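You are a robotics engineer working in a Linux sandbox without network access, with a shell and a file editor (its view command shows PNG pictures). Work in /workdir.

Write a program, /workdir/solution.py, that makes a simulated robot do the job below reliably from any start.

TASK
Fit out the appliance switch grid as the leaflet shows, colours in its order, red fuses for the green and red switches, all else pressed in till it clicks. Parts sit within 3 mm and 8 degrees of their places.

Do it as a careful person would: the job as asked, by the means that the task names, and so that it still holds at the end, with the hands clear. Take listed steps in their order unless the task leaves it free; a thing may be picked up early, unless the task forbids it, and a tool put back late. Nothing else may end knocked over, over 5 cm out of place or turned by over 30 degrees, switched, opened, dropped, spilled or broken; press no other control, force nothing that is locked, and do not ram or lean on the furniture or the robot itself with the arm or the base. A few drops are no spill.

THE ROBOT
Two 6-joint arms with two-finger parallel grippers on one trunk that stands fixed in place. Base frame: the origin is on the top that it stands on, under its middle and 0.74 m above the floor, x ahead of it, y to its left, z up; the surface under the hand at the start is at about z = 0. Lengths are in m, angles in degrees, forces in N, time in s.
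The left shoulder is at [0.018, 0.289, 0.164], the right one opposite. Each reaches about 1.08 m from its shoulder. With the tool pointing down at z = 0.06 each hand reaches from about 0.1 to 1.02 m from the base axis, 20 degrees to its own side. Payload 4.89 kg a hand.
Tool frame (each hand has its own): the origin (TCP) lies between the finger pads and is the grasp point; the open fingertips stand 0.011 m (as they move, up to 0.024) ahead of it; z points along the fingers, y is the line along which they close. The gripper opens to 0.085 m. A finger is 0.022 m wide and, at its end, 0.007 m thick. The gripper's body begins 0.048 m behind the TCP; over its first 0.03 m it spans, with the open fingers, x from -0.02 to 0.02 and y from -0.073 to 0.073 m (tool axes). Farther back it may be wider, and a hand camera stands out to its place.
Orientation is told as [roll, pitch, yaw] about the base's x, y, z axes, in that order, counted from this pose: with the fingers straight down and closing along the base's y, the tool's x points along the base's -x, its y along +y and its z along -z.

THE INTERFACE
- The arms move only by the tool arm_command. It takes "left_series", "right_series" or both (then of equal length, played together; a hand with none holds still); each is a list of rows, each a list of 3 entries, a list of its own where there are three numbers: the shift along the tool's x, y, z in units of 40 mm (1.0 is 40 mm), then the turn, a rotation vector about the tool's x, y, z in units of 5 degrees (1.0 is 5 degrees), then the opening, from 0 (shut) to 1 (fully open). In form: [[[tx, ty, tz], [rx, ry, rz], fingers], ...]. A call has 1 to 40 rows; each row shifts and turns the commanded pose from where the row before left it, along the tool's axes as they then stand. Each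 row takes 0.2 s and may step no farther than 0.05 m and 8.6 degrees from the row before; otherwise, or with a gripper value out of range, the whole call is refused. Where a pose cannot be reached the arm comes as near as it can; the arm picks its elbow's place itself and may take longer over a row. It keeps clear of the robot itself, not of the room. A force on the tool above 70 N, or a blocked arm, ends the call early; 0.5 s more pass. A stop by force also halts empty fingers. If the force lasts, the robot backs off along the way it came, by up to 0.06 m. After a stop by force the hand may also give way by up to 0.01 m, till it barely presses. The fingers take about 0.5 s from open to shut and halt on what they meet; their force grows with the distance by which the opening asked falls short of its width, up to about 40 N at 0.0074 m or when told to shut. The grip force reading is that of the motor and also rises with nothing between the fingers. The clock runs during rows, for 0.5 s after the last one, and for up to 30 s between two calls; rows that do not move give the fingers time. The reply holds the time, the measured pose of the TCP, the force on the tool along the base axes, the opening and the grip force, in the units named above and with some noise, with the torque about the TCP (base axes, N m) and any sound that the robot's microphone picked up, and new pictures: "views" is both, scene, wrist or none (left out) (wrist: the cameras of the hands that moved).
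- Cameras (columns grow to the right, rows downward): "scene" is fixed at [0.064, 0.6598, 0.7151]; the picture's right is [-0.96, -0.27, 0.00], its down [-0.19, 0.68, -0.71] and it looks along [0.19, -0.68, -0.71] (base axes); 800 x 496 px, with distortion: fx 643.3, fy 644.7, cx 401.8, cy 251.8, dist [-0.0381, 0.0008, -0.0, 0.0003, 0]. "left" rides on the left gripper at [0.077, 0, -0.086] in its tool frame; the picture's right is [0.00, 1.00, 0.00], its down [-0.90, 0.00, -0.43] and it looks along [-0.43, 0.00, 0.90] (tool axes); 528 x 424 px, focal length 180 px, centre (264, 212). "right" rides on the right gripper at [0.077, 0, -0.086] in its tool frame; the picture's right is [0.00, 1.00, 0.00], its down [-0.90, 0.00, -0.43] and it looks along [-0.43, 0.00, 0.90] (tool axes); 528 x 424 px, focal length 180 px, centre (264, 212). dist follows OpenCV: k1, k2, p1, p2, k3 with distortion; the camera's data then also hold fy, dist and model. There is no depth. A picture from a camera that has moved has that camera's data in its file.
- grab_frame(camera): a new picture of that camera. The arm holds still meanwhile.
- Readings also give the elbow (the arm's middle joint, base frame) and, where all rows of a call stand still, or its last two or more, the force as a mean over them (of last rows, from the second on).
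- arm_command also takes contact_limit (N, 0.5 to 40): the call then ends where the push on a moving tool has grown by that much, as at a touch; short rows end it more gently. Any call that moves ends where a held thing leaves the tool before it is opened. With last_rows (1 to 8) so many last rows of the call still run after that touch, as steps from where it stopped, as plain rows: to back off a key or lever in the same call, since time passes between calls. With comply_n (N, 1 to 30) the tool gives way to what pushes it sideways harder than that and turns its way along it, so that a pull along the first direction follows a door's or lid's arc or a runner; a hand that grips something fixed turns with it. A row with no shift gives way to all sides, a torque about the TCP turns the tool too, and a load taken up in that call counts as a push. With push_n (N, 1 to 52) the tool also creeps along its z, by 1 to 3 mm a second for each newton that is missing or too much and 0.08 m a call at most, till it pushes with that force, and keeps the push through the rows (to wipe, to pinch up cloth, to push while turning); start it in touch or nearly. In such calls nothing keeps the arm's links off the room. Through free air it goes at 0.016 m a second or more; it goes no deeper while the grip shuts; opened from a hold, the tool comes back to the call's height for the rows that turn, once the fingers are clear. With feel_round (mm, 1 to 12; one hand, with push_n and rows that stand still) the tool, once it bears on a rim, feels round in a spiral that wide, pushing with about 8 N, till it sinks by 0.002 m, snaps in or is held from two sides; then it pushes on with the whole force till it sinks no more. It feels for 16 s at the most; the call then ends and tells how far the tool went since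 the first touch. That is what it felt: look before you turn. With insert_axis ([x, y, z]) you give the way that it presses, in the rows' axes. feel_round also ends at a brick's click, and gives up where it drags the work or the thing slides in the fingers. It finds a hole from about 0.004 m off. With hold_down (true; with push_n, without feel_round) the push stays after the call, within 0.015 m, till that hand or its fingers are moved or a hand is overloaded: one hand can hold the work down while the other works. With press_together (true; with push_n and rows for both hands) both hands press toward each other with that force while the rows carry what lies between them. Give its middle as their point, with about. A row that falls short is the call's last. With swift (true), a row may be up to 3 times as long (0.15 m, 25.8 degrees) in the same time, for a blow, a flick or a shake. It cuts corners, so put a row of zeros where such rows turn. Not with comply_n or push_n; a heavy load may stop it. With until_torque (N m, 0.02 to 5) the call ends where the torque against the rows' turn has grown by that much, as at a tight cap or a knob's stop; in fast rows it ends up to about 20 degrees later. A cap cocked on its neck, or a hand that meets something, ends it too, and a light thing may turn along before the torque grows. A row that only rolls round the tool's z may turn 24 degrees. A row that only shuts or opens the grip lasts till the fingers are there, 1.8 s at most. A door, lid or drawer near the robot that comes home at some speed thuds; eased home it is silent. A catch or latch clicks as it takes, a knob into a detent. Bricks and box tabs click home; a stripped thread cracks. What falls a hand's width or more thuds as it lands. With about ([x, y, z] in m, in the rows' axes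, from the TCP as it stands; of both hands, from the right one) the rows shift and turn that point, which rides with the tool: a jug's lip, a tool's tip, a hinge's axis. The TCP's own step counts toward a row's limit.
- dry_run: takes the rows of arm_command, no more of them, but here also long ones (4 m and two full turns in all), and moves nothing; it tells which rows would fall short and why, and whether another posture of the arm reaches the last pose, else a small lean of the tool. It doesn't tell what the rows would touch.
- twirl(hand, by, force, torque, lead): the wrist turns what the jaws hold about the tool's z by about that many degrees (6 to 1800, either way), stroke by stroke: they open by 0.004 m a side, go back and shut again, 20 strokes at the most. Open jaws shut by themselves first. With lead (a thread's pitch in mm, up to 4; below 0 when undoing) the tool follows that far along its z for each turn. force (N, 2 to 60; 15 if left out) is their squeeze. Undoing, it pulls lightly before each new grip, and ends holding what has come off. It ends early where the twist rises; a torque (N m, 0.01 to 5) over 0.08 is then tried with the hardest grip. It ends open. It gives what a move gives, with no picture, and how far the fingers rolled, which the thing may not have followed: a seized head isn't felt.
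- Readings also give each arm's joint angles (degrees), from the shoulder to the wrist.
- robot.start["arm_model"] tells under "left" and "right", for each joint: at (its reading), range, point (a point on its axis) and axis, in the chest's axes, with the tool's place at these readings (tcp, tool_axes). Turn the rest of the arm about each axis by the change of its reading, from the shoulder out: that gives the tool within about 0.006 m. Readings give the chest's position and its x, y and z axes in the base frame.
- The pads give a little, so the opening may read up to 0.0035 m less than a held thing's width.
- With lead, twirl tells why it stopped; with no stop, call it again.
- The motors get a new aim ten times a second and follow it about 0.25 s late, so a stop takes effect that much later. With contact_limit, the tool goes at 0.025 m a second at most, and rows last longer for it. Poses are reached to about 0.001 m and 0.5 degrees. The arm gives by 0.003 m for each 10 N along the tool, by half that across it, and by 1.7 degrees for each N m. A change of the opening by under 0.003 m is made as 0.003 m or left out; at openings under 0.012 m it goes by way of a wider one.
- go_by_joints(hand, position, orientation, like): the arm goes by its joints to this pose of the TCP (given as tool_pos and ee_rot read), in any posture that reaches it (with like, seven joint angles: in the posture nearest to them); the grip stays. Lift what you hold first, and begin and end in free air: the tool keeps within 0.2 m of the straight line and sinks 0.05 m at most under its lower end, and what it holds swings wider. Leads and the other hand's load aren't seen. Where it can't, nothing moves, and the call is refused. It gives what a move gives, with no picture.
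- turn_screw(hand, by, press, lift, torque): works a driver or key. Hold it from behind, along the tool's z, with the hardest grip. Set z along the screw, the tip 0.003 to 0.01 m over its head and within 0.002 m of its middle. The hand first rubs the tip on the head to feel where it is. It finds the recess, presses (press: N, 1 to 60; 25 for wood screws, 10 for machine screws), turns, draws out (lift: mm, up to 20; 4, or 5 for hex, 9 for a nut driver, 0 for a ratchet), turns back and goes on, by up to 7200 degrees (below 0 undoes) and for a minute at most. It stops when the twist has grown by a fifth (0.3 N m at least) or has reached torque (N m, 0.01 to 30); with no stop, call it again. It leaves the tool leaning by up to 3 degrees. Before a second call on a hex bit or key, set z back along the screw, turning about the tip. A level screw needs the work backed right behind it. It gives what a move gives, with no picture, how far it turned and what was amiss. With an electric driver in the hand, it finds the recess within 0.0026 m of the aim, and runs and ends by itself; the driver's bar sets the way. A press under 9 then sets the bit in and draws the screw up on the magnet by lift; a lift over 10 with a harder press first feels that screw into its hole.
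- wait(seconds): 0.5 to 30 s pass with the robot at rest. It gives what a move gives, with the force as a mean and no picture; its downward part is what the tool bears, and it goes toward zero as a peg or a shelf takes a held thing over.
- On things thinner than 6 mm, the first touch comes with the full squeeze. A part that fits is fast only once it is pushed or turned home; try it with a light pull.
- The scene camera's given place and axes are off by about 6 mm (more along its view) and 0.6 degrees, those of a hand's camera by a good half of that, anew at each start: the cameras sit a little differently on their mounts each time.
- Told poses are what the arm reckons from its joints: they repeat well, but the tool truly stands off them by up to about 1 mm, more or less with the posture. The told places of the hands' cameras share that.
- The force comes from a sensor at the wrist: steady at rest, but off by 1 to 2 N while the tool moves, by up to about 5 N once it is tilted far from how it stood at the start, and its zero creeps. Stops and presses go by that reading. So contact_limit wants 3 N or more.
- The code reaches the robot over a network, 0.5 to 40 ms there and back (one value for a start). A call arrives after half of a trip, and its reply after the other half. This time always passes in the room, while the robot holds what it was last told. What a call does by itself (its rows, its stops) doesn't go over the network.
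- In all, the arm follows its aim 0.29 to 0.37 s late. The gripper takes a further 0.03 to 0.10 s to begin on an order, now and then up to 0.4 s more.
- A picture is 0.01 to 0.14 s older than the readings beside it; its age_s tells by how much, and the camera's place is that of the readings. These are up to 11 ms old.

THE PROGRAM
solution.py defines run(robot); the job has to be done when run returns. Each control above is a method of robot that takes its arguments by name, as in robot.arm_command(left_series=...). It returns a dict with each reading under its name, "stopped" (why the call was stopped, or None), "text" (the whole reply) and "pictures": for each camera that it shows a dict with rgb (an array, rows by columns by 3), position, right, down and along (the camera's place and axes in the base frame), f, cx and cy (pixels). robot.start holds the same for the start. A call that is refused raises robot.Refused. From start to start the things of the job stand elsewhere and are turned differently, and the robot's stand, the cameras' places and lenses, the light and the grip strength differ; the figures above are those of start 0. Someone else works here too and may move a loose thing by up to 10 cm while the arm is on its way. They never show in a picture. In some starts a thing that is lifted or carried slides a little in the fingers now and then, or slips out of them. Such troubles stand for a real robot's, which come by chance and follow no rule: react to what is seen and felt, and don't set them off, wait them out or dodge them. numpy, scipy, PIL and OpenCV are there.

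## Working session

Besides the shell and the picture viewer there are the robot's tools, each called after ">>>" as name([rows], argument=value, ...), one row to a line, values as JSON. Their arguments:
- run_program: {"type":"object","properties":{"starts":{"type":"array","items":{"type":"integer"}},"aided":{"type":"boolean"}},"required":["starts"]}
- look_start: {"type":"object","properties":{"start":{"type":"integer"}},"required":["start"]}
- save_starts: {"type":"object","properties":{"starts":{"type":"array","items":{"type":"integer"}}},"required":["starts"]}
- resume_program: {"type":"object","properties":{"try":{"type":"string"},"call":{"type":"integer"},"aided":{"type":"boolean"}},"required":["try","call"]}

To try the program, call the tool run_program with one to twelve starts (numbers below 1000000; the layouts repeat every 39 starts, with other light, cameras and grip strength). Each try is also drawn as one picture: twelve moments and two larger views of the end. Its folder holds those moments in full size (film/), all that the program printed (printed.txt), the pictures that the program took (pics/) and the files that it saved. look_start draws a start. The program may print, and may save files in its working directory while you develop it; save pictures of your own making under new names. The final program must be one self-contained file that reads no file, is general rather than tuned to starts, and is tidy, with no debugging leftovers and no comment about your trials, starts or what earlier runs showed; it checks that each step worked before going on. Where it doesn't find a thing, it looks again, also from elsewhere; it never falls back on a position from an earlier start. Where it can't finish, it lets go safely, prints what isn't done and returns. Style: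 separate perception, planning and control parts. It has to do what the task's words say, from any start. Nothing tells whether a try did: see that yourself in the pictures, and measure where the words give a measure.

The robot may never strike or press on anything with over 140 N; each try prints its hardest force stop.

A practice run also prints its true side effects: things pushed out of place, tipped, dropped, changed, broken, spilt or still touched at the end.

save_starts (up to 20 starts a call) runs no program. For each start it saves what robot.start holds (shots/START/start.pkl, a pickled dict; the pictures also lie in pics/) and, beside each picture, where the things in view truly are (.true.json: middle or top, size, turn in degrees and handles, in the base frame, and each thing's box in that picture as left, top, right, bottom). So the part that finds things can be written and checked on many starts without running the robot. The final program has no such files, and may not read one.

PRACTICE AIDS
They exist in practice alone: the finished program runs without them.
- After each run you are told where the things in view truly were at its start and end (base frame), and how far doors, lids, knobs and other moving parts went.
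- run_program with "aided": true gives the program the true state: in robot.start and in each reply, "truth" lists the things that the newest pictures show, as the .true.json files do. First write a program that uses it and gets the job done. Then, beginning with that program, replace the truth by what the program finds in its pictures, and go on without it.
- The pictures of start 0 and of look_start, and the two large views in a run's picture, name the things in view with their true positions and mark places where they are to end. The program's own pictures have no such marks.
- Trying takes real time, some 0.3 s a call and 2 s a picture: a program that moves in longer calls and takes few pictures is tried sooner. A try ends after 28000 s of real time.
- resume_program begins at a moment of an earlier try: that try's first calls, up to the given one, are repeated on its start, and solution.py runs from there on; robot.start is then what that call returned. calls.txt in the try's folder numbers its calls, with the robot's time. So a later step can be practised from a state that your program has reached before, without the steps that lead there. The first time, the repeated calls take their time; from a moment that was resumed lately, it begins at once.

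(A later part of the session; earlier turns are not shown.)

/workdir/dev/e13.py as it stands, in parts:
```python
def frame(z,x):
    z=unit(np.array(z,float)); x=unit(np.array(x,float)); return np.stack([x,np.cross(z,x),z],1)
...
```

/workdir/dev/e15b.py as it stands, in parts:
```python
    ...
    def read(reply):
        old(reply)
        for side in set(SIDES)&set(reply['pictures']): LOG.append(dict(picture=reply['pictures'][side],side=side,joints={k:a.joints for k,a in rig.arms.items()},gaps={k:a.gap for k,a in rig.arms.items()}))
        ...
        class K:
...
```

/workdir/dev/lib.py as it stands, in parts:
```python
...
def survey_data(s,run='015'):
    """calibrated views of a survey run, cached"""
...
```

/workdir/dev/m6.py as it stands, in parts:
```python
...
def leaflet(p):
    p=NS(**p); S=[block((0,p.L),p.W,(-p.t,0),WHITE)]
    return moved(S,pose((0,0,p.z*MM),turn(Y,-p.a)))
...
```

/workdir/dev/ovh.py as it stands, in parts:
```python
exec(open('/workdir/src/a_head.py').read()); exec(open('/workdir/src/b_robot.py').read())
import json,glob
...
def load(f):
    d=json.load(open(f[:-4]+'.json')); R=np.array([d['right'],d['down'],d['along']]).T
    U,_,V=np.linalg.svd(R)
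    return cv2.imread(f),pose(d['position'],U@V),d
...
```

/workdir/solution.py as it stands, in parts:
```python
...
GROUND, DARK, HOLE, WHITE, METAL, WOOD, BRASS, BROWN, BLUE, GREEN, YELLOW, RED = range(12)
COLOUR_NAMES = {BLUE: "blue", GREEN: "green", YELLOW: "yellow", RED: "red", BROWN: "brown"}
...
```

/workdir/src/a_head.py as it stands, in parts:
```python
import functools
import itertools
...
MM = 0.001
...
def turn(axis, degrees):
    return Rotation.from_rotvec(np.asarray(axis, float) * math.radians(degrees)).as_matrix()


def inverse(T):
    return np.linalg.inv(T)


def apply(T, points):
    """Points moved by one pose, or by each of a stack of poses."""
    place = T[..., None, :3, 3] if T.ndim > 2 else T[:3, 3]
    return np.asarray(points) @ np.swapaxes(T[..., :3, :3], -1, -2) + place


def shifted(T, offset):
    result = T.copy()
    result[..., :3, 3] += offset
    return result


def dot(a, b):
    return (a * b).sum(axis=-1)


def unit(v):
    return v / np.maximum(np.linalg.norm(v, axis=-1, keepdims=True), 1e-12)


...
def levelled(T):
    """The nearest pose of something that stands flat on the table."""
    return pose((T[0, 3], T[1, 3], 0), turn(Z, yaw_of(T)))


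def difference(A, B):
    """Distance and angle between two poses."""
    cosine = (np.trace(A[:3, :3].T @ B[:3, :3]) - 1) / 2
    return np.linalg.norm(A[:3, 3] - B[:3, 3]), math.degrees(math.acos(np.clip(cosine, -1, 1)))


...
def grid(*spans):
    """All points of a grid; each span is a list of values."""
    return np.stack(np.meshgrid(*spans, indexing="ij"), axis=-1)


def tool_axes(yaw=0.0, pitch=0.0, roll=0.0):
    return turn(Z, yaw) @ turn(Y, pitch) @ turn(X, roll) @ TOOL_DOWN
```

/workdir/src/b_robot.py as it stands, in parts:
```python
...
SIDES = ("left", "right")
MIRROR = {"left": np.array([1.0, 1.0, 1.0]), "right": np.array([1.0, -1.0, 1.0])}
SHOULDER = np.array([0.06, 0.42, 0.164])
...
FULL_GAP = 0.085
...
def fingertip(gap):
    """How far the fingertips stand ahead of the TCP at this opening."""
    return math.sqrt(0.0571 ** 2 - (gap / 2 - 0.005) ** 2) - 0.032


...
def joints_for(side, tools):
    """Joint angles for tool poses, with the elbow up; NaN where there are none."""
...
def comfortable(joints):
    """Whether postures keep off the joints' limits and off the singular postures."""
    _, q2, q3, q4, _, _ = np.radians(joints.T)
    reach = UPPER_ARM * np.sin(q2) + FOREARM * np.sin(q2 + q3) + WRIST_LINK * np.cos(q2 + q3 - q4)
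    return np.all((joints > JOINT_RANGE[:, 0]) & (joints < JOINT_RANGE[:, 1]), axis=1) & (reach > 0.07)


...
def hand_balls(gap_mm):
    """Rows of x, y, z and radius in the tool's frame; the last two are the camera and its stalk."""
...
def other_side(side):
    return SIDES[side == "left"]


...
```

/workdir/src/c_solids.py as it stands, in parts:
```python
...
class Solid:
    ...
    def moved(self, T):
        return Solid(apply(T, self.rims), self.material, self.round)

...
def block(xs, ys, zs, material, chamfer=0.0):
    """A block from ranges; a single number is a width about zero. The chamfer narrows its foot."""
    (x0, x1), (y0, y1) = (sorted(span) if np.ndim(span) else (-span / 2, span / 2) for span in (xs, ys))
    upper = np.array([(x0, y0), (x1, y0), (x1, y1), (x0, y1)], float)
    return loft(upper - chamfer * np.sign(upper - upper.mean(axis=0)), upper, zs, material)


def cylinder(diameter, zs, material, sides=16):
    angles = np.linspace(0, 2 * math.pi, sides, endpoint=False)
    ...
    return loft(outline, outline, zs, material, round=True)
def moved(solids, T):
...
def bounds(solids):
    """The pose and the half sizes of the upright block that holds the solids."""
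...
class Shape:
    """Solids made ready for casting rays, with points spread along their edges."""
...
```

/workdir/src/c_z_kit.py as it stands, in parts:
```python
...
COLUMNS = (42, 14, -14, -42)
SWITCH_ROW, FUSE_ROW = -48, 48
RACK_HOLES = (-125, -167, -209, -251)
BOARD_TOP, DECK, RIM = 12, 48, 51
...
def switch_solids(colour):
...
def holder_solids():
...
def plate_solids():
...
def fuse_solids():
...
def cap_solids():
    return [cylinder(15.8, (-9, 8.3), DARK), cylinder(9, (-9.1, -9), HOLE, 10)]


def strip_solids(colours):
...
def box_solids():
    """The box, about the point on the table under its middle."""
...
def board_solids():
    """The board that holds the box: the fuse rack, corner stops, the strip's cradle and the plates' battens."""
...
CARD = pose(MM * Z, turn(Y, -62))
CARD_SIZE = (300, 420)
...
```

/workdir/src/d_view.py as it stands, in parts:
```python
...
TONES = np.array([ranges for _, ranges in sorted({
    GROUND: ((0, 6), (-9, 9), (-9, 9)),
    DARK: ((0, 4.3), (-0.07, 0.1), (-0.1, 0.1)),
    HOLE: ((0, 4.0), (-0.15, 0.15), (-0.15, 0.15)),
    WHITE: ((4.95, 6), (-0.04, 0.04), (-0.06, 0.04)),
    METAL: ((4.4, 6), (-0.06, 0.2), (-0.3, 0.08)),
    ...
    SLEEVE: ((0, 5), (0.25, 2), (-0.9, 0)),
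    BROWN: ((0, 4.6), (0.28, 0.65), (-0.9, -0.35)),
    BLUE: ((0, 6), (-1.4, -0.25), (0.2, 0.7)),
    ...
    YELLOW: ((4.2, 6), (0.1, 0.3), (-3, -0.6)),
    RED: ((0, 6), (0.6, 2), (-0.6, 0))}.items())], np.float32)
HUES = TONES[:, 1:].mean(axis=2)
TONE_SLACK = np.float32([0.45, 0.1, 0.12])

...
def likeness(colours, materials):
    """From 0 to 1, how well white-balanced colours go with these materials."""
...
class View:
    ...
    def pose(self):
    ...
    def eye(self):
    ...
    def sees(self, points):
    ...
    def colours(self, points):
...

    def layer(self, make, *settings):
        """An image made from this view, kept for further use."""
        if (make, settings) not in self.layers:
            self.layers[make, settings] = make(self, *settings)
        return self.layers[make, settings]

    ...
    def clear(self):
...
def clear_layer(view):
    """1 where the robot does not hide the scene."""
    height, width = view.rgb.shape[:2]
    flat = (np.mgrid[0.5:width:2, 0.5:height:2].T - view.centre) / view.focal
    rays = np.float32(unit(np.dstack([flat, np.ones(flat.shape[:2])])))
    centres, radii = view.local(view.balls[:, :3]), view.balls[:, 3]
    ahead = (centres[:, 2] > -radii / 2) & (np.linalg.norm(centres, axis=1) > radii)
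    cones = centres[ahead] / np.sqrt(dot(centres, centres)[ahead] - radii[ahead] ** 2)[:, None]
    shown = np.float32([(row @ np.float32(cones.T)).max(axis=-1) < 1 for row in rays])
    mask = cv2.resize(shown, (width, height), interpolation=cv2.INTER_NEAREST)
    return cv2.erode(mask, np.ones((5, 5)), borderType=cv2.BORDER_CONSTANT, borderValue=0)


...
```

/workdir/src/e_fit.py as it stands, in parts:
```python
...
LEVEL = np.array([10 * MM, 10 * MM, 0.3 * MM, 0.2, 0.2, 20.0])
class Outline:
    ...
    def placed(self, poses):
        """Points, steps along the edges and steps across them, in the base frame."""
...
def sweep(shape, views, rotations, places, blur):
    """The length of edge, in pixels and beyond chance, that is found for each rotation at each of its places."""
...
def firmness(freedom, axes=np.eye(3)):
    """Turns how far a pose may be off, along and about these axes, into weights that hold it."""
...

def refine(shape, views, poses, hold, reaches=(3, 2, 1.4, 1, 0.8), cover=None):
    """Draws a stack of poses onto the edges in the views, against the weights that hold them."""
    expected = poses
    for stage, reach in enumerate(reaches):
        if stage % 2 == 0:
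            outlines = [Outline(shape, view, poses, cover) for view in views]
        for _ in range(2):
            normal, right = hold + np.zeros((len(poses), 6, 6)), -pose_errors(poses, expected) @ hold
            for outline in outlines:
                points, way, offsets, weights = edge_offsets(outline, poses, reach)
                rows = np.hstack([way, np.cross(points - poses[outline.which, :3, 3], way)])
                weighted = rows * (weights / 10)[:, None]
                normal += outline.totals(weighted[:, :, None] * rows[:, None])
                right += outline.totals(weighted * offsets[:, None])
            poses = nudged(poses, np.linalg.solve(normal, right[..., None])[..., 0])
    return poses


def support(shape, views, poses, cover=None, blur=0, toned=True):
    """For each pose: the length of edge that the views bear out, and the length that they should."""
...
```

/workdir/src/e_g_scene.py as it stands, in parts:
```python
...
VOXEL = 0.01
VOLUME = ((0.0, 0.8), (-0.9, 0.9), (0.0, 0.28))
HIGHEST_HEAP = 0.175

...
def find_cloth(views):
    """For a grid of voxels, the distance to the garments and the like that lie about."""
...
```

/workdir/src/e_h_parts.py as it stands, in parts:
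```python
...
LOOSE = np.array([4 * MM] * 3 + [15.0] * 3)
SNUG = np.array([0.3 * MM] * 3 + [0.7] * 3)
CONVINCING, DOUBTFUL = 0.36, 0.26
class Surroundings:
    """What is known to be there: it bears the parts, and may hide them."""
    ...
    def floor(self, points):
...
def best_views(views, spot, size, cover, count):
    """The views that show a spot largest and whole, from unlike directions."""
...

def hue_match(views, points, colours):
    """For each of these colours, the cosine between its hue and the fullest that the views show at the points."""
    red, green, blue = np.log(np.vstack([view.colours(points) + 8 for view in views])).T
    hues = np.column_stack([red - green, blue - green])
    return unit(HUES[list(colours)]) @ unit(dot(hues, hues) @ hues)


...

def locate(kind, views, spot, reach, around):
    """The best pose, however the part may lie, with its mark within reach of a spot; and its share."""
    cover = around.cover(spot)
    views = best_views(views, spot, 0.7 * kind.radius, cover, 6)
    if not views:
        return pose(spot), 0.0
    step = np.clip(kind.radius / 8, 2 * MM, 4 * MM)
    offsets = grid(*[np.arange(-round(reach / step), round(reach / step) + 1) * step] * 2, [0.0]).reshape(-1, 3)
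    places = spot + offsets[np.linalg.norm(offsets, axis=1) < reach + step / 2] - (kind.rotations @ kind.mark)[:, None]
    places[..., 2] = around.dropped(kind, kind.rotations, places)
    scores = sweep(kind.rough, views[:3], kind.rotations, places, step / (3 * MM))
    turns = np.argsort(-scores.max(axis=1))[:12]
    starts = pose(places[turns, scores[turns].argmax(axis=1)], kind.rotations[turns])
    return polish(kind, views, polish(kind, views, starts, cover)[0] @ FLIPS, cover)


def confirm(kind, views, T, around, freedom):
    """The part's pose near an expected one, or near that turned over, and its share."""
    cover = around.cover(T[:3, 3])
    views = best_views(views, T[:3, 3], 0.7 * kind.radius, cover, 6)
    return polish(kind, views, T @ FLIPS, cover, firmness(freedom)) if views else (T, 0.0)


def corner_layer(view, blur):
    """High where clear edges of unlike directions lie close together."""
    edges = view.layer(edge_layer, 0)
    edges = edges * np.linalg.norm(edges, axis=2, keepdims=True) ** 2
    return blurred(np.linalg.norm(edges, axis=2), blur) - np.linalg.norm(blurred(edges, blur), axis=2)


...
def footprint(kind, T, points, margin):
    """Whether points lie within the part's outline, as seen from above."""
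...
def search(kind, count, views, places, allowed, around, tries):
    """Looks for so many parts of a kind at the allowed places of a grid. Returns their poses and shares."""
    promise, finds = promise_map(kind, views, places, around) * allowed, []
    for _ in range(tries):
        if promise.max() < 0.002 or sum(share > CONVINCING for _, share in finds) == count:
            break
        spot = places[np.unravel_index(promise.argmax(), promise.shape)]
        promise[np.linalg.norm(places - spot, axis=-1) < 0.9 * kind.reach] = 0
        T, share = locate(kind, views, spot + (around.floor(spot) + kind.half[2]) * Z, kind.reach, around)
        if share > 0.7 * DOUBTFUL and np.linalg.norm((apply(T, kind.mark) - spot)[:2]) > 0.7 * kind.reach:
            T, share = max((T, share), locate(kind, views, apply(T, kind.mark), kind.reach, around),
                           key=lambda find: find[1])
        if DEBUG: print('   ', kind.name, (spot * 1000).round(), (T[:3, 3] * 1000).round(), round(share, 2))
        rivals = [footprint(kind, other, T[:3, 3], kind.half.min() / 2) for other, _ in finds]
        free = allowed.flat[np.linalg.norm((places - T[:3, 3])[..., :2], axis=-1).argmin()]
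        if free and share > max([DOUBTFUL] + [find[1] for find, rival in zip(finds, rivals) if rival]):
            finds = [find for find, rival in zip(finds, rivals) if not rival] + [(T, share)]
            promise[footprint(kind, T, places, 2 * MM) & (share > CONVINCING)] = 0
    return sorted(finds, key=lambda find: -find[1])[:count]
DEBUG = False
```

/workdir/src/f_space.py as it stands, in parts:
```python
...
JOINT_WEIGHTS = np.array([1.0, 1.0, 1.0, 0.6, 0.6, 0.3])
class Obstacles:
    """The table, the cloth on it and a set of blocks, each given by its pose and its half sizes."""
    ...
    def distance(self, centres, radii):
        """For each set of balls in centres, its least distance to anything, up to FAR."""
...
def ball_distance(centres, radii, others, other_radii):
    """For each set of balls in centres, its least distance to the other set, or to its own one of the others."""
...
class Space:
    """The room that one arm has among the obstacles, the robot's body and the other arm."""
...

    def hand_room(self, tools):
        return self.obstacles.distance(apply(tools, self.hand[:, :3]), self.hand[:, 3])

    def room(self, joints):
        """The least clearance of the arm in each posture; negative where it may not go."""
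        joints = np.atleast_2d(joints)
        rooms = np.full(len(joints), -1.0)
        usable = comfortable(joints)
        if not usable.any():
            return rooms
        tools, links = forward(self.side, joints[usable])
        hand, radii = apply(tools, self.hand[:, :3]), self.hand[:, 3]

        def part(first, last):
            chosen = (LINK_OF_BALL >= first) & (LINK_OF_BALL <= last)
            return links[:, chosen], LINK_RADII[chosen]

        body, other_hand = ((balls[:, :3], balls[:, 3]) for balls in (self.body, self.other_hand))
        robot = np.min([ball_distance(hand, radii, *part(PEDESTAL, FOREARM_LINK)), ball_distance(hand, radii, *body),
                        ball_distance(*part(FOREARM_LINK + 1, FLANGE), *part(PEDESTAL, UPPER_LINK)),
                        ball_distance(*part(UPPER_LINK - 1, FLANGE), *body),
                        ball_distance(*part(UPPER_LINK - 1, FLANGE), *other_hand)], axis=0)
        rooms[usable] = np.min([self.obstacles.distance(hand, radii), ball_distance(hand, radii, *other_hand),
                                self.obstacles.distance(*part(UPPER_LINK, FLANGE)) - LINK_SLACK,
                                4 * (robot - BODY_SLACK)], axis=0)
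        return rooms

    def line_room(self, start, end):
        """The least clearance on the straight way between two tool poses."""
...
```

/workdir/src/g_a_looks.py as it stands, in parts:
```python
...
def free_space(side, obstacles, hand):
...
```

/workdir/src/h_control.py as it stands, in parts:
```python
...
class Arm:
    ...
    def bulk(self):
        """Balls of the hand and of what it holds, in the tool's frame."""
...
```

```bash
cd /workdir && python - <<'E'
s=open('src/d_view.py').read()
s=s.replace("HUES = TONES[:, 1:].mean(axis=2)\n","").replace("BROWN: ((0, 4.6), (0.28, 0.65), (-0.9, -0.35))","BROWN: ((0, 4.6), (0.3, 0.72), (-0.9, -0.35))").replace("RED: ((0, 6), (0.6, 2), (-0.6, 0))","RED: ((0, 6), (0.85, 2), (-0.85, 0))")
s=s.replace('''    def layer(self, make''','''    def bared(self):
        """The same view with nothing masked, for looking at what fingers hold."""
        twin = copy.copy(self)
        twin.balls, twin.layers = self.balls[:0], {}
        return twin

    def layer(self, make''',1)
s=s.replace("(row @ np.float32(cones.T)).max(axis=-1) < 1","(row @ np.float32(cones.T)).max(axis=-1, initial=0) < 1")
open('src/d_view.py','w').write(s)
s=open('src/a_head.py').read()
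s=s.replace("import functools","import copy\nimport functools")
open('src/a_head.py','w').write(s)

s=open('src/e_fit.py').read()
s=s.replace('''def refine(shape, views, poses, hold, reaches=(3, 2, 1.4, 1, 0.8), cover=None):
    """Draws a stack of poses onto the edges in the views, against the weights that hold them."""
    expected = poses
''','''def refine(shape, views, poses, hold, reaches=(3, 2, 1.4, 1, 0.8), cover=None, expected=None):
    """Draws a stack of poses onto the edges in the views, against weights that hold them where expected."""
    expected = poses if expected is None else expected
''')
open('src/e_fit.py','w').write(s)

s=open('src/c_z_kit.py').read()
s=s.replace("cylinder(9, (-9.1, -9), HOLE, 10)","cylinder(8, (-8.8, -8.7), HOLE, 10)").replace("cylinder(15.8, (-9, 8.3), DARK)","cylinder(15.8, (-8.7, 8.7), DARK)")
s+='''

def finger_solids(gap):
    """The last part of both fingers, in the tool's frame."""
    inner, tip = gap / MM / 2, fingertip(gap) / MM
    return [block(22, (side * inner, side * (inner + thick)), (tip - 50, tip - back), DARK)
            for side in SIGNS for thick, back in ((7, 0), (12, 18))]
'''
open('src/c_z_kit.py','w').write(s)

s=open('src/e_h_parts.py').read()
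a=s.index('def hue_match'); b=s.index('def locate')
s=s[:a]+'''def fullest_colour(views, points):
    """The colour that the views show at these points, with most weight on where it is fullest."""
    logs = np.log(np.vstack([view.colours(points) + 8 for view in views]))
    return np.exp(np.average(logs, axis=0, weights=logs.var(axis=1) + 1e-9)) - 8


def hollowness(kind, views, poses):
    """For each pose: above zero if the part's hole looks darker than its rim, below zero if it does not."""
    evidence, seen = np.zeros((2, len(poses)))
    for hole in (solid.rims[0] for solid in kind.solids if solid.material == HOLE):
        middle = hole.mean(axis=0)
        rings = [apply(poses, middle + scale * (hole - middle)) for scale in (0.3, 1.45)]
        for view in views:
            facing = dot(unit(view.eye - rings[0][:, 0]), poses[:, :3, 2]) * np.sign(middle[2])
            weights = np.maximum(facing, 0) ** 2 * view.sees(rings[1]).all(axis=1)
            inner, rim = (np.percentile(view.colours(ring).mean(axis=2), 40, axis=1) + 8 for ring in rings)
            evidence += weights * np.clip(np.log(rim / inner) - 0.25, -0.25, 0.5)
            seen += weights
    return evidence / np.maximum(seen, 0.6)


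def polish(kind, views, poses, cover, hold=firmness(LOOSE), expected=None, favour=0.0):
    """Fits the part from each of these poses, with some favour for the first.

    Returns the best fit and the share of it that the views bear out."""
    poses = refine(kind.shape, views, poses, hold, cover=cover, expected=expected)
    found, due = support(kind.shape, views, poses, cover)
    shares = found / (0.8 * due + 0.2 * due.max() + 10) / kind.clarity
    best = (shares + 0.3 * hollowness(kind, views, poses) + favour * (np.arange(len(poses)) == 0)).argmax()
    return poses[best], shares[best]


def checked(kind, views, T, share):
    """The find, with no share if the part's colour is that of another kind."""
    if kind.material in kind.family:
        colour = fullest_colour(views, apply(T, kind.mark + np.outer([-2.5, 0, 2.5], MM * Z)))
        share *= kind.family[likeness(colour, list(kind.family)).argmax()] == kind.material
    return T, share


'''+s[b:]
s=s.replace("    return polish(kind, views, polish(kind, views, starts, cover)[0] @ FLIPS, cover)","    return checked(kind, views, *polish(kind, views, polish(kind, views, starts, cover)[0] @ FLIPS, cover))")
a=s.index('def confirm'); b=s.index('def corner_layer')
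s=s[:a]+'''def confirm(kind, views, poses, around, freedom):
    """The part's pose near the best of these expected ones, and its share."""
    spot = poses[0, :3, 3]
    cover = around.cover(spot)
    views = best_views(views, spot, 0.7 * kind.radius, cover, 6)
    if not views:
        return poses[0], 0.0
    return checked(kind, views, *polish(kind, views, poses, cover, firmness(freedom)))


def fit_held(kind, views, expected, tool, fingers, freedom):
    """The pose of a part between the fingers of this tool, where it may have slid, and its share."""
    views, cover, axes = [view.bared() for view in views], Shape(fingers, 1.0), tool[:3, :3]
    hold, slides = firmness(freedom, axes), np.arange(-10, 11, 1.5) * MM
    offsets = grid(slides, [0.0], slides).reshape(-1, 3)
    rotations = np.array([turn(axes[:, 1], angle) @ expected[:3, :3] for angle in range(-32, 33, 8)])
    places = expected[:3, 3] + offsets @ axes.T
    scores = sweep(kind.shape, views, rotations, places, 1.0)
    scores -= np.abs(scores).max() * 10 * np.linalg.norm(offsets, axis=1)
    turns = np.argsort(-scores.max(axis=1))[:4]
    starts = np.vstack([expected[None], pose(places[scores[turns].argmax(axis=1)], rotations[turns])])
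    T, _ = polish(kind, views, starts, cover, hold, expected, favour=0.04)
    return polish(kind, views, T @ FLIPS, cover, hold, expected @ FLIPS, favour=0.07)


'''+s[b:]
s=s.replace("DEBUG = False\n","").replace("        if DEBUG: print('   ', kind.name, (spot * 1000).round(), (T[:3, 3] * 1000).round(), round(share, 2))\n","")
open('src/e_h_parts.py','w').write(s)
E
cat > src/c_zz_kinds.py <<'E'
# ----------------------------------------------------------------------------
# The kit: how each kind of part is found, held and fitted
# ----------------------------------------------------------------------------

HALF_FINGER = 11
HALF_TURNS = pose(rotation=np.array([np.eye(3), turn(Z, 180)]))
ALL_TURNS = pose(rotation=np.array([turn(Z, angle) for angle in range(0, 360, 15)]))
FLIPS = pose(rotation=np.array([np.eye(3), turn(X, 180), turn(Y, 180), turn(Z, 180)]))


@dataclass(eq=False)
class Grip:
    """The tool's pose in a part's frame, the width between the fingers, and how surely they hold."""
    pose: np.ndarray
    width: float
    merit: float = 0.0

    @property
    def from_top(self):
        return self.pose[2, 2] < -0.9


def grips(width, closing, approach, tip, merit):
    """The two grips, with the camera on either side, that put the middle of the fingertips at tip."""
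    place = np.array(tip) * MM - approach * fingertip(width * MM)
    return [Grip(pose(place, np.column_stack([np.cross(across, approach), across, approach])), width * MM, merit)
            for across in (closing, -closing)]


def top_grips(width, level, merit, closing=X, shifts=(0,)):
    """Grips from above with the fingertips at this level."""
    return [grip for shift in shifts for grip in grips(width, closing, -Z, (0, shift, level), merit - abs(shift) / 8)]


def low_grips(width, level, depths, angles, closing=X):
    """Grips from the side or from below that leave all above this level to the other hand."""
    inward, result = np.cross(Z, closing), []
    for depth, angle in itertools.product(depths, np.radians(angles)):
        tip = depth * math.cos(angle) * inward + (level - HALF_FINGER * math.cos(angle)) * Z
        result += grips(width, closing, math.cos(angle) * inward + math.sin(angle) * Z, tip, depth / 2)
    return result


@dataclass(eq=False)
class Handling:
    """engage: how far above its seat the part first meets a rim; push: the force to seat it through the grip;
    press: the opening and the level at which fingertips press it till it clicks, if it clicks."""
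    grips: list
    symmetries: np.ndarray
    engage: float
    push: float
    press: tuple = None


def module_handling(foot):
    angles = range(0, 91, 15)
    holds = (top_grips(30, foot + 28.7, 4) + top_grips(21.6, foot + 28.7, -8, Y)
             + low_grips(32, foot + 21.5, (7, 3), angles) + low_grips(23.2, foot + 21.5, (8, 3), angles, Y))
    return Handling(holds, HALF_TURNS, 24 * MM, 45, (31.5 * MM, (foot + 26.8) * MM))


PLATE_HANDLING = Handling(top_grips(58.2, -2.5, 4, shifts=(0, 20, -20, 40, -40)), FLIPS, 11 * MM, 12, (38 * MM, 5 * MM))
FUSE_HANDLING = Handling(top_grips(6.3, 4, 4) + low_grips(6.3, 0, (2,), (0,)),
                         np.vstack([ALL_TURNS, ALL_TURNS @ FLIPS[1]]), 11 * MM, 5)
CAP_HANDLING = Handling(top_grips(15.8, -2, 4) + top_grips(15.8, 1.4, 1) + low_grips(15.8, -1.4, (4,), (0, 10, 90)),
                        ALL_TURNS, 14 * MM, 28, (0.0, 8.7 * MM))
STRIP_HANDLING = Handling(
    top_grips(14, 5, 4, shifts=(0, 10, -10, 20, -20, 30, -30))
    + [grip for side in SIGNS for shift in (30, 18, -18, -30)
       for grip in grips(26, Z, side * X, (side * 4, shift, 0), abs(shift) / 10)],
    HALF_TURNS[:1], 8 * MM, 28, (0.0, 13 * MM))


@dataclass(eq=False)
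class Kind:
    """tilts, spins: the ways the part may lie; mark: a spot inside it of its telling material;
    reach: how far from a promising place that spot may be; homes: its places on the board at the outset;
    family: the colours that such parts come in; clarity: how well its edges show."""
    name: str
    solids: list
    handling: Handling
    tilts: tuple
    spins: tuple
    material: int
    reach: float
    mark: tuple = (0, 0, 0)
    homes: tuple = ()
    family: tuple = ()
    clarity: float = 1.0

    def __post_init__(self):
        plain = [solid for solid in self.solids if solid.material not in (HOLE, BRASS)]
        self.shape, self.rough = Shape(self.solids), Shape(plain, 7 * MM)
        self.half = bounds(self.solids)[1]
        self.radius = np.linalg.norm(self.half)
        self.mark = np.array(self.mark) * MM
        corners = [solid.rims.reshape(-1, 3) for solid in plain]
        self.skin = np.unique(np.vstack(corners + [Shape(plain, 14 * MM).points]).round(4), axis=0)
        spans = [np.linspace(3 * MM - half, half - 3 * MM, 2 + int(half / (11 * MM))) for half in self.half]
        self.balls = grid(*spans, [4 * MM]).reshape(-1, 4)
        yaws = np.linspace(0, 360, max(18, round(self.radius / 0.0014)), endpoint=False)
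        self.rotations = np.array([turn(Z, yaw) @ turn(Y, tilt) @ turn(Z, spin) for tilt in self.tilts
                                   for spin in (self.spins if tilt % 180 else [0]) for yaw in yaws])


SWITCH_COLOURS = (BLUE, GREEN, YELLOW, RED)
MODULE_LIES = dict(tilts=(0, 30, 62, 86, 110, 145, 180), spins=np.arange(0, 180, 22.5), reach=12 * MM)
SWITCHES = {colour: Kind(COLOUR_NAMES[colour] + " switch", switch_solids(colour), module_handling(-22),
                         material=colour, mark=(0, 0, 19), family=SWITCH_COLOURS, **MODULE_LIES)
            for colour in SWITCH_COLOURS}
HOLDER = Kind("fuse holder", holder_solids(), module_handling(-19), material=DARK, **MODULE_LIES)
PLATE = Kind("cover plate", plate_solids(), PLATE_HANDLING, (0,), (0,), WHITE, 75 * MM,
             homes=((120, -200, 24), (120, 200, 24)))
FUSES = {colour: Kind(COLOUR_NAMES[colour] + " fuse", fuse_solids(), FUSE_HANDLING, (0, 60, 90), (0,), colour, 8 * MM,
                      homes=tuple((-50, y, 24.5) for y in RACK_HOLES), family=(RED, BROWN), clarity=0.7)
         for colour in (RED, BROWN)}
CAP = Kind("fuse cap", cap_solids(), CAP_HANDLING, (0, 50, 90, 130, 180), (0,), DARK, 10 * MM)


def strip_kind(colours):
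    return Kind("name strip", strip_solids(colours), STRIP_HANDLING, (0, 90, 180), (0, 180), WHITE, 52 * MM,
                mark=(0, 0, 4), homes=((130, 0, 25),))


@dataclass(eq=False)
class Slot:
    """A place in the box, as the pose of the seated part in the board's frame."""
    kind: Kind
    seat: np.ndarray
    done: bool = False


def leaflet_steps(order):
    """The slots of each step in the leaflet, for this order of colours from left to right."""
    def row(kinds, x, z):
        return [Slot(kind, pose(np.array([x, y, z]) * MM)) for kind, y in zip(kinds, COLUMNS)]

    fuses = [FUSES[RED if colour in (GREEN, RED) else BROWN] for colour in order]
    return [row([SWITCHES[colour] for colour in order], SWITCH_ROW, 46),
            row([HOLDER] * 4, FUSE_ROW, 43),
            [Slot(PLATE, pose(np.array([x, 0, RIM + 5]) * MM)) for x in (SWITCH_ROW, FUSE_ROW)],
            row(fuses, FUSE_ROW, 63.5),
            row([CAP] * 4, FUSE_ROW, 71),
            [Slot(strip_kind(order), pose((RIM + 5) * MM * Z))]]
E
sed -i '/^FLIPS = pose(rotation=np.array(\[np.eye(3)\] + /d' src/e_h_parts.py
cat >> src/e_g_scene.py <<'E'


def read_order(views, leaflet):
    """The switches' colours from left to right in the leaflet's view from above; None if they are not clear."""
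    matches = []
    for across in DRAWN_SWITCHES:
        points = apply(leaflet @ CARD, (grid([-2, 0, 2], [-2, 0, 2], [0]).reshape(-1, 3) + (25, across, 0)) * MM)
        showing = [view for view in views if view.sees(points).all() and view.eye[0] < points[0, 0]]
        if not showing:
            return None
        nearest = sorted(showing, key=lambda view: np.linalg.norm(view.eye - points[0]))[:4]
        matches.append(dict(zip(SWITCH_COLOURS, likeness(fullest_colour(nearest, points), list(SWITCH_COLOURS)))))
    order = [max(match, key=match.get) for match in matches]
    return order if len(set(order)) == len(order) and all(max(match.values()) > 0.25 for match in matches) else None
E
sed -i 's/^HIGHEST_HEAP = 0.175/HIGHEST_HEAP = 0.175\nDRAWN_SWITCHES = (-116, -129, -141, -154)/' src/e_g_scene.py
cat > src/e_i_world.py <<'E'
# ----------------------------------------------------------------------------
# Perception: all that is known of the table
# ----------------------------------------------------------------------------

BOARD_SOLIDS = box_solids() + board_solids()
BOARD_BLOCKS = [bounds([solid]) for solid in BOARD_SOLIDS if solid.material in (METAL, WOOD)]
FIRM_SOLIDS = box_solids() + board_solids()[:2]
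LEAFLET_BLOCK = (CARD @ pose((0.15, 0, -0.05)), np.array([0.155, 0.215, 0.055]))
LOW_AIR = (pose((0.4, 0, 0.025)), np.array([0.3, 0.6, 0.025]))


@dataclass(eq=False)
class Part:
    """A part that is not yet fitted; if it is lost, pose tells where it was last."""
    kind: Kind
    pose: np.ndarray = None
    failed_grips: list = field(default_factory=list)


class World:
    def __init__(self, board, leaflet, cloth):
        self.board, self.leaflet, self.cloth = board, leaflet, cloth
        self.slots, self.loose, self.lost = [], [], []

    def expect(self, slots):
        self.slots, self.lost = slots, [Part(slot.kind) for slot in slots]

    def lose(self, part):
        self.loose = [other for other in self.loose if other is not part]
        self.lost.append(part)

    def things(self, without=None):
        """The kind and the pose of each part that is fitted or lies about."""
        return ([(slot.kind, self.board @ slot.seat) for slot in self.slots if slot.done]
                + [(part.kind, part.pose) for part in self.loose if part is not without])

    def around(self, without=None):
        return Surroundings(moved(BOARD_SOLIDS, self.board)
                            + [solid for kind, T in self.things(without) for solid in moved(kind.solids, T)])

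    def obstacles(self, without=None):
        blocks = [(self.board @ T, half) for T, half in BOARD_BLOCKS] + [(T, k.half) for k, T in self.things(without)]
        return Obstacles(blocks + [(self.leaflet @ LEAFLET_BLOCK[0], LEAFLET_BLOCK[1])], self.cloth)

    def airspace(self):
        """Obstacles for moving about: these also keep the hands above any part that is not known."""
        obstacles = self.obstacles()
        high = obstacles.poses[:, 2, 3] + obstacles.spans[:, 2] > 2 * LOW_AIR[1][2]
        return Obstacles([LOW_AIR, *zip(obstacles.poses[high], obstacles.halves[high])], self.cloth)

    def region(self, margin=0.0):
        """Two corners of the part of the table where the parts may lie."""
        x, y = self.board[:2, 3]
        return np.array([max(x - 0.19 - margin, 0.03), y - 0.39 - margin]), \
            np.array([self.leaflet[0, 3] + 0.01 + margin / 2, y + 0.39 + margin])

    def follow_board(self, views, hiding):
        """Corrects the board's pose, since it creeps when pressed. Returns whether the views bear it out."""
        fitted = [solid for slot in self.slots if slot.done for solid in moved(slot.kind.solids, slot.seat)]
        shape, cover = Shape(FIRM_SOLIDS + fitted, 4 * MM), Shape(hiding, 1.0) if hiding else None
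        T = refine(shape, views, self.board[None], firmness(LEVEL), cover=cover)
        found, due = support(shape, views, T, cover, toned=False)
        if found[0] > 0.33 * due[0] > 50:
            self.board = levelled(T[0])
        return found[0] > 0.33 * due[0] > 50

    def open_places(self, kind, places, on_box):
        """At which places of a grid a part of this kind can lie, as far as is known."""
        voxels = np.moveaxis((places + 0.02 * Z - np.array(VOLUME)[:, 0]) / VOXEL, -1, 0)
        free = ndimage.map_coordinates(self.cloth, voxels, order=1, mode="nearest") > 8 * MM
        card = apply(inverse(self.leaflet), places)
        free &= (card[..., 0] < 0) | (np.abs(card[..., 1]) > CARD_SIZE[1] * MM / 2)
        for side in SIDES:
            free &= np.linalg.norm((places - SHOULDER * MIRROR[side])[..., :2], axis=-1) > 0.1
        if not on_box:
            free &= np.abs(apply(inverse(self.board), places)).max(axis=-1) > 0.078
        for part in self.loose:
            free &= ~footprint(part.kind, part.pose, places, 2 * MM + 0.5 * kind.half.min() * (not kind.mark.any()))
        return free

    def update(self, views, low, high, on_box):
        """Checks the loose parts between two corners against fresh views, and seeks the lost ones there."""
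        for part in [part for part in self.loose if np.all((part.pose[:2, 3] > low) & (part.pose[:2, 3] < high))]:
            T, share = confirm(part.kind, views, part.pose[None], self.around(part), LOOSE)
            part.pose = T if share > CONVINCING else part.pose
            if share <= CONVINCING:
                self.lose(part)
        places = grid(*(np.arange(a, b, 3 * MM) for a, b in zip(low, high)), [0.0])[:, :, 0]
        for part in list(self.lost):
            self._seek_at_homes(part.kind, views)
        for kind in sorted(dict.fromkeys(part.kind for part in self.lost), key=search_rank):
            count = sum(part.kind is kind for part in self.lost)
            free = self.open_places(kind, places, on_box)
            for T, _ in search(kind, count, views, places, free, self.around(), 10 + 3 * count):
                self._take_in(kind, T)

    def _seek_at_homes(self, kind, views):
        for home in (self.board @ pose(np.array(home) * MM) for home in kind.homes):
            if all(np.linalg.norm((part.pose - home)[:3, 3]) > 0.01 for part in self.loose):
                T, share = confirm(kind, views, home @ HALF_TURNS, self.around(), SNUG)
                if share > (DOUBTFUL if kind.family else CONVINCING):
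                    return self._take_in(kind, T)

    def _take_in(self, kind, T):
        part = next(part for part in self.lost if part.kind is kind)
        part.pose = T
        self.lost.remove(part)
        self.loose.append(part)


def search_rank(kind):
    """Large parts are sought first, so that none of their features is taken for a small one; the strip, last."""
    return kind.handling is STRIP_HANDLING, -kind.radius
E
cat > src/g_b_grips.py <<'E'
# ----------------------------------------------------------------------------
# Planning: grips, handovers and the way into the box
# ----------------------------------------------------------------------------

FINGER_ROOMS = (7 * MM, 3.5 * MM)
RELEASE = 6 * MM
PICK_BACK, HANDOVER_BACK = 0.07, 0.05
HOVER, HIGH_HOVER = 9 * MM, 0.05
EASY_POSTURE = np.array([15.0, 5.0, 100.0, 100.0, 90.0, 0.0])
MEETING_ZONE = ((0.2, -0.22, 0.14), (0.42, 0.22, 0.25))


def hand_at(gap):
    return hand_balls(round(min(gap, FULL_GAP) / MM))


def backed(tool, distance):
    return tool @ pose(-distance * Z)


def strain(joints):
    return np.linalg.norm((joints - EASY_POSTURE) * JOINT_WEIGHTS, axis=-1)


def all_grips(kind):
    return [Grip(symmetry @ grip.pose, grip.width, grip.merit)
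            for grip in kind.handling.grips for symmetry in kind.handling.symmetries]


def plan_seating(world, slot, side, grip):
    """The seat, among those that the part's symmetry allows, that suits this arm and grip; None if none does."""
    handling = slot.kind.handling
    seats = slot.seat @ handling.symmetries
    tools = world.board @ seats @ grip.pose
    upright = tools[:, 2, 2] < -0.9
    if not upright.any():
        return None
    seats, tools, obstacles = seats[upright], tools[upright], world.obstacles()
    joints = joints_for(side, tools)
    rooms = np.min([free_space(side, obstacles, hand_at(grip.width + more)).room(joints) for more in (0, RELEASE)]
                   + [free_space(side, obstacles, hand_at(grip.width)).room(
                       joints_for(side, shifted(tools, (handling.engage + HIGH_HOVER) * Z))) - 0.01], axis=0)
    if rooms.max() < -0.5 * MM:
        return None
    along_row = np.abs(tools[:, :3, 1] @ world.board[:3, 0])
    return seats[np.argmax(np.minimum(rooms, 2 * MM) / MM + 3 * along_row - np.nan_to_num(strain(joints)) / 50
                           - 1000 * (rooms < -0.5 * MM))]


def plan_meeting(world, kind, giver, held, taken, random):
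    """The pose of a part in free air at which one arm can take it from the other; None if there is none."""
    taker, count, obstacles = other_side(giver), 30000, world.airspace()
    poses = pose(random.uniform(*MEETING_ZONE, (count, 3)), Rotation.random(count, random).as_matrix())
    ways = [(giver, held.pose), (taker, taken.pose), (giver, backed(held.pose, HANDOVER_BACK)),
            (taker, backed(taken.pose, HANDOVER_BACK))]
    joints = np.array([joints_for(side, poses @ grip) for side, grip in ways])
    over_box = np.abs(apply(inverse(world.board), poses[:, :3, 3])[:, :2]).max(axis=1) < 0.11
    costs = strain(joints[0]) + strain(joints[1]) + 300 * poses[:, 2, 3] + 25 * over_box
    able = np.flatnonzero(np.all([comfortable(postures) for postures in joints], axis=0))
    giving, taking = hand_at(held.width + 2 * RELEASE), hand_at(taken.width + 2 * FINGER_ROOMS[0])
    for index in able[np.argsort(costs[able])[:40]]:
        give, take, give_back, take_back = joints[:, index]
        spaces = Space(giver, giving, obstacles, take, taking), Space(taker, taking, obstacles, give, giving)
        if all(space.room(back)[0] > 8 * MM and space.room(near, meeting=True)[0] > 8 * MM
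               for space, near, back in zip(spaces, (give, take), (give_back, take_back))):
            return poses[index]
    return None


def hands_apart(held, grips):
    """For each of these grips, how near the hand comes to one that holds the part already."""
    holding = placed(held.pose, np.vstack([hand_at(held.width), hand_at(held.width + 2 * RELEASE)]))
    gaps = []
    for grip in grips:
        hand = np.vstack([hand_at(grip.width), hand_at(grip.width + 2 * FINGER_ROOMS[0])])
        tools = np.array([backed(grip.pose, back) for back in (0, 0.01, 0.025)])
        gaps.append(ball_distance(apply(tools, hand[:, :3]), hand[:, 3], holding[:, :3], holding[:, 3]).min())
    return np.array(gaps)


def plan_handover(world, slot, giver, held, random, last):
    """A grip for the other hand and the part's pose for the handover; None if there is none.

    If the handover is to be the last, the part can be fitted with that grip."""
    grips = [grip for grip in all_grips(slot.kind) if grip.from_top == last
             and grip.pose[:3, 2] @ held.pose[:3, 2] < 0.3]
    gaps = hands_apart(held, grips)
    merits = np.minimum(gaps, 6 * MM) / MM + [grip.merit - grip.pose[:3, 0] @ held.pose[:3, 2] * -3 for grip in grips]
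    suitable = (grips[index] for index in np.argsort(-merits) if gaps[index] > 1.2 * MM
                and (not last or plan_seating(world, slot, other_side(giver), grips[index]) is not None))
    for grip in itertools.islice(suitable, 6):
        meeting = plan_meeting(world, slot.kind, giver, held, grip, random)
        if meeting is not None:
            return grip, meeting
    return None


def pick_room(world, part, side, grip, opening):
    """The least clearance of an arm that goes down to the part, shuts its fingers and lifts it."""
    obstacles, tool = world.obstacles(part), part.pose @ grip.pose
    return min(free_space(side, obstacles, hand_at(opening)).line_room(backed(tool, PICK_BACK + 0.01), tool),
               free_space(side, obstacles, hand_at(grip.width)).line_room(shifted(tool, PICK_BACK * Z), tool))


def plan_pick(world, part, slot, random, least_room):
    """The arm, the grip and the opening that take the part to its slot by the fewest handovers; or None."""
    obstacles, options = world.obstacles(part), []
    for grip, finger_room in itertools.product(all_grips(part.kind), FINGER_ROOMS):
        tool, opening = part.pose @ grip.pose, grip.width + 2 * finger_room
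        if tool[2, 2] > -0.6:
            continue
        hand = np.vstack([hand_at(opening), hand_at(grip.width)])
        room = obstacles.distance(apply(tool, hand[:, :3]), hand[:, 3])
        for side in SIDES:
            joints = joints_for(side, tool)
            if room > least_room and comfortable(joints)[0]:
                repeats = sum(side == failed and difference(tool, pose)[1] < 20 for failed, pose in part.failed_grips)
                merit = (min(room, 6 * MM) + finger_room / 2) / MM + grip.merit - 15 * tool[2, 2] + 10 * grip.from_top
                options.append((merit - strain(joints)[0] / 25 - 8 * repeats, side, grip, opening))
    options.sort(key=lambda option: -option[0])
    roundabout, tried = None, 0
    for _, side, grip, opening in options[:150]:
        if tried < 8 and pick_room(world, part, side, grip, opening) > least_room:
            if plan_seating(world, slot, side, grip) is not None or plan_handover(world, slot, side, grip, random, True):
                return side, grip, opening
            roundabout, tried = roundabout or (side, grip, opening), tried + 1
    return roundabout


def plan_put_down(world, side, bulk):
    """A pose with the tool pointing down from which what it holds can be lowered onto free ground; or None."""
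    around, (low, high) = world.around(), world.region()
    spots = grid(*(np.arange(a + 0.04, b - 0.04, 0.025) for a, b in zip(low, high)), [0.0]).reshape(-1, 3)
    nearby = grid(*[np.linspace(-0.05, 0.05, 21)] * 2, [0.0]).reshape(-1, 3)
    spots = spots[np.ptp(around.floor(spots[:, None] + nearby), axis=1) < MM]
    spots[:, 2] = around.floor(spots) + (bulk[:, 2] + bulk[:, 3]).max() + 0.015
    tools = pose(spots[:, None], np.array([tool_axes(yaw) for yaw in range(0, 360, 90)])).reshape(-1, 4, 4)
    space = free_space(side, world.obstacles(), bulk)
    joints, above = joints_for(side, tools), joints_for(side, shifted(tools, PICK_BACK * Z))
    able = np.flatnonzero(np.minimum(space.room(joints), space.room(above)) > 0.013)
    return tools[able[strain(joints[able]).argmin()]] if len(able) else None
E
python - <<'E'
s=open('/workdir/src/f_space.py').read()
s=s.replace('''    def room(self, joints):
        """The least clearance of the arm in each posture; negative where it may not go."""''','''    def room(self, joints, meeting=False):
        """The least clearance of the arm in each posture; negative where it may not go.

        At a meeting, the other hand does not count."""''')
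s=s.replace('''        rooms[usable] = np.min([self.obstacles.distance(hand, radii), ball_distance(hand, radii, *other_hand),
''','''        rooms[usable] = np.min([self.obstacles.distance(hand, radii), ball_distance(hand, radii, *other_hand) + meeting,
''')
s=s.replace('''    def hand_room(self, tools):
        return self.obstacles.distance(apply(tools, self.hand[:, :3]), self.hand[:, 3])

''','')
open('/workdir/src/f_space.py','w').write(s)
E
cat > dev/t10.py <<'E'
from lib import *
def make_world(s,fresh=False):
    V,B,L=survey_data(s); f=f'/workdir/dev/world{s}.pkl'
    W=World(B,L,None); order=read_order(V,L); W.expect([x for st in leaflet_steps(order) for x in st])
    if fresh or not os.path.exists(f):
        W.cloth=find_cloth(V); W.update(V[10:],*W.region(),False)
        pickle.dump((W.cloth,[(p.kind.name,p.pose) for p in W.loose]),open(f,'wb'))
    else:
        W.cloth,P=pickle.load(open(f,'rb')); K={p.kind.name:p.kind for p in W.lost}
        for n,T in P: W._take_in(K[n],T)
    return W,V,order
if __name__=='__main__':
  for s in [int(a) for a in sys.argv[1:] if a.isdigit()]:
    t=time.time(); W,V,order=make_world(s,True); T=truths.load(s%39); txt=''
    for p in W.loose:
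        U,k=p.pose,p.kind; e=min(T,key=lambda t:np.linalg.norm(t['centre']-U[:3,3])); d=np.linalg.norm(e['centre']-U[:3,3])*1000; tilt=np.degrees(np.arccos(U[2,2]))
        same=e['name'].split()[-1]==k.name.split()[-1] and e['name'].split()[0]==k.name.split()[0]
        dt=abs(tilt-e.get('tilt',0)); dt=min(dt,180-dt) if 'fuse'==k.name[-4:] or k is PLATE else dt
        if d<25 and not(d<2.5 and same and dt<4): txt+=f' {k.name}(!{d:.0f},{tilt:.0f}/{e.get("tilt")})'
    print(s,order,f'{time.time()-t:.0f}s','lost',[p.kind.name for p in W.lost],txt,flush=True)
E
time (python dev/t10.py 78 79 92 93 94 & python dev/t10.py 98 103 104 115; wait)
```

```text
98 [9, 10, 11, 12] 34s lost []  fuse cap(!2,94/88)
103 [9, 10, 11, 12] 49s lost [] 
78 [9, 10, 11, 12] 91s lost [] 
104 [9, 10, 11, 12] 35s lost []  fuse cap(!1,6/0)
79 [9, 10, 11, 12] 59s lost ['fuse holder', 'fuse holder'] 
115 [9, 10, 11, 12] 57s lost []  fuse cap(!1,4/0)
92 [9, 10, 11, 12] 60s lost [] 
93 [9, 10, 11, 12] 31s lost [] 
94 [9, 10, 11, 12] 42s lost [] 
real	4m44.604s
user	7m30.306s
sys	0m3.259s
```

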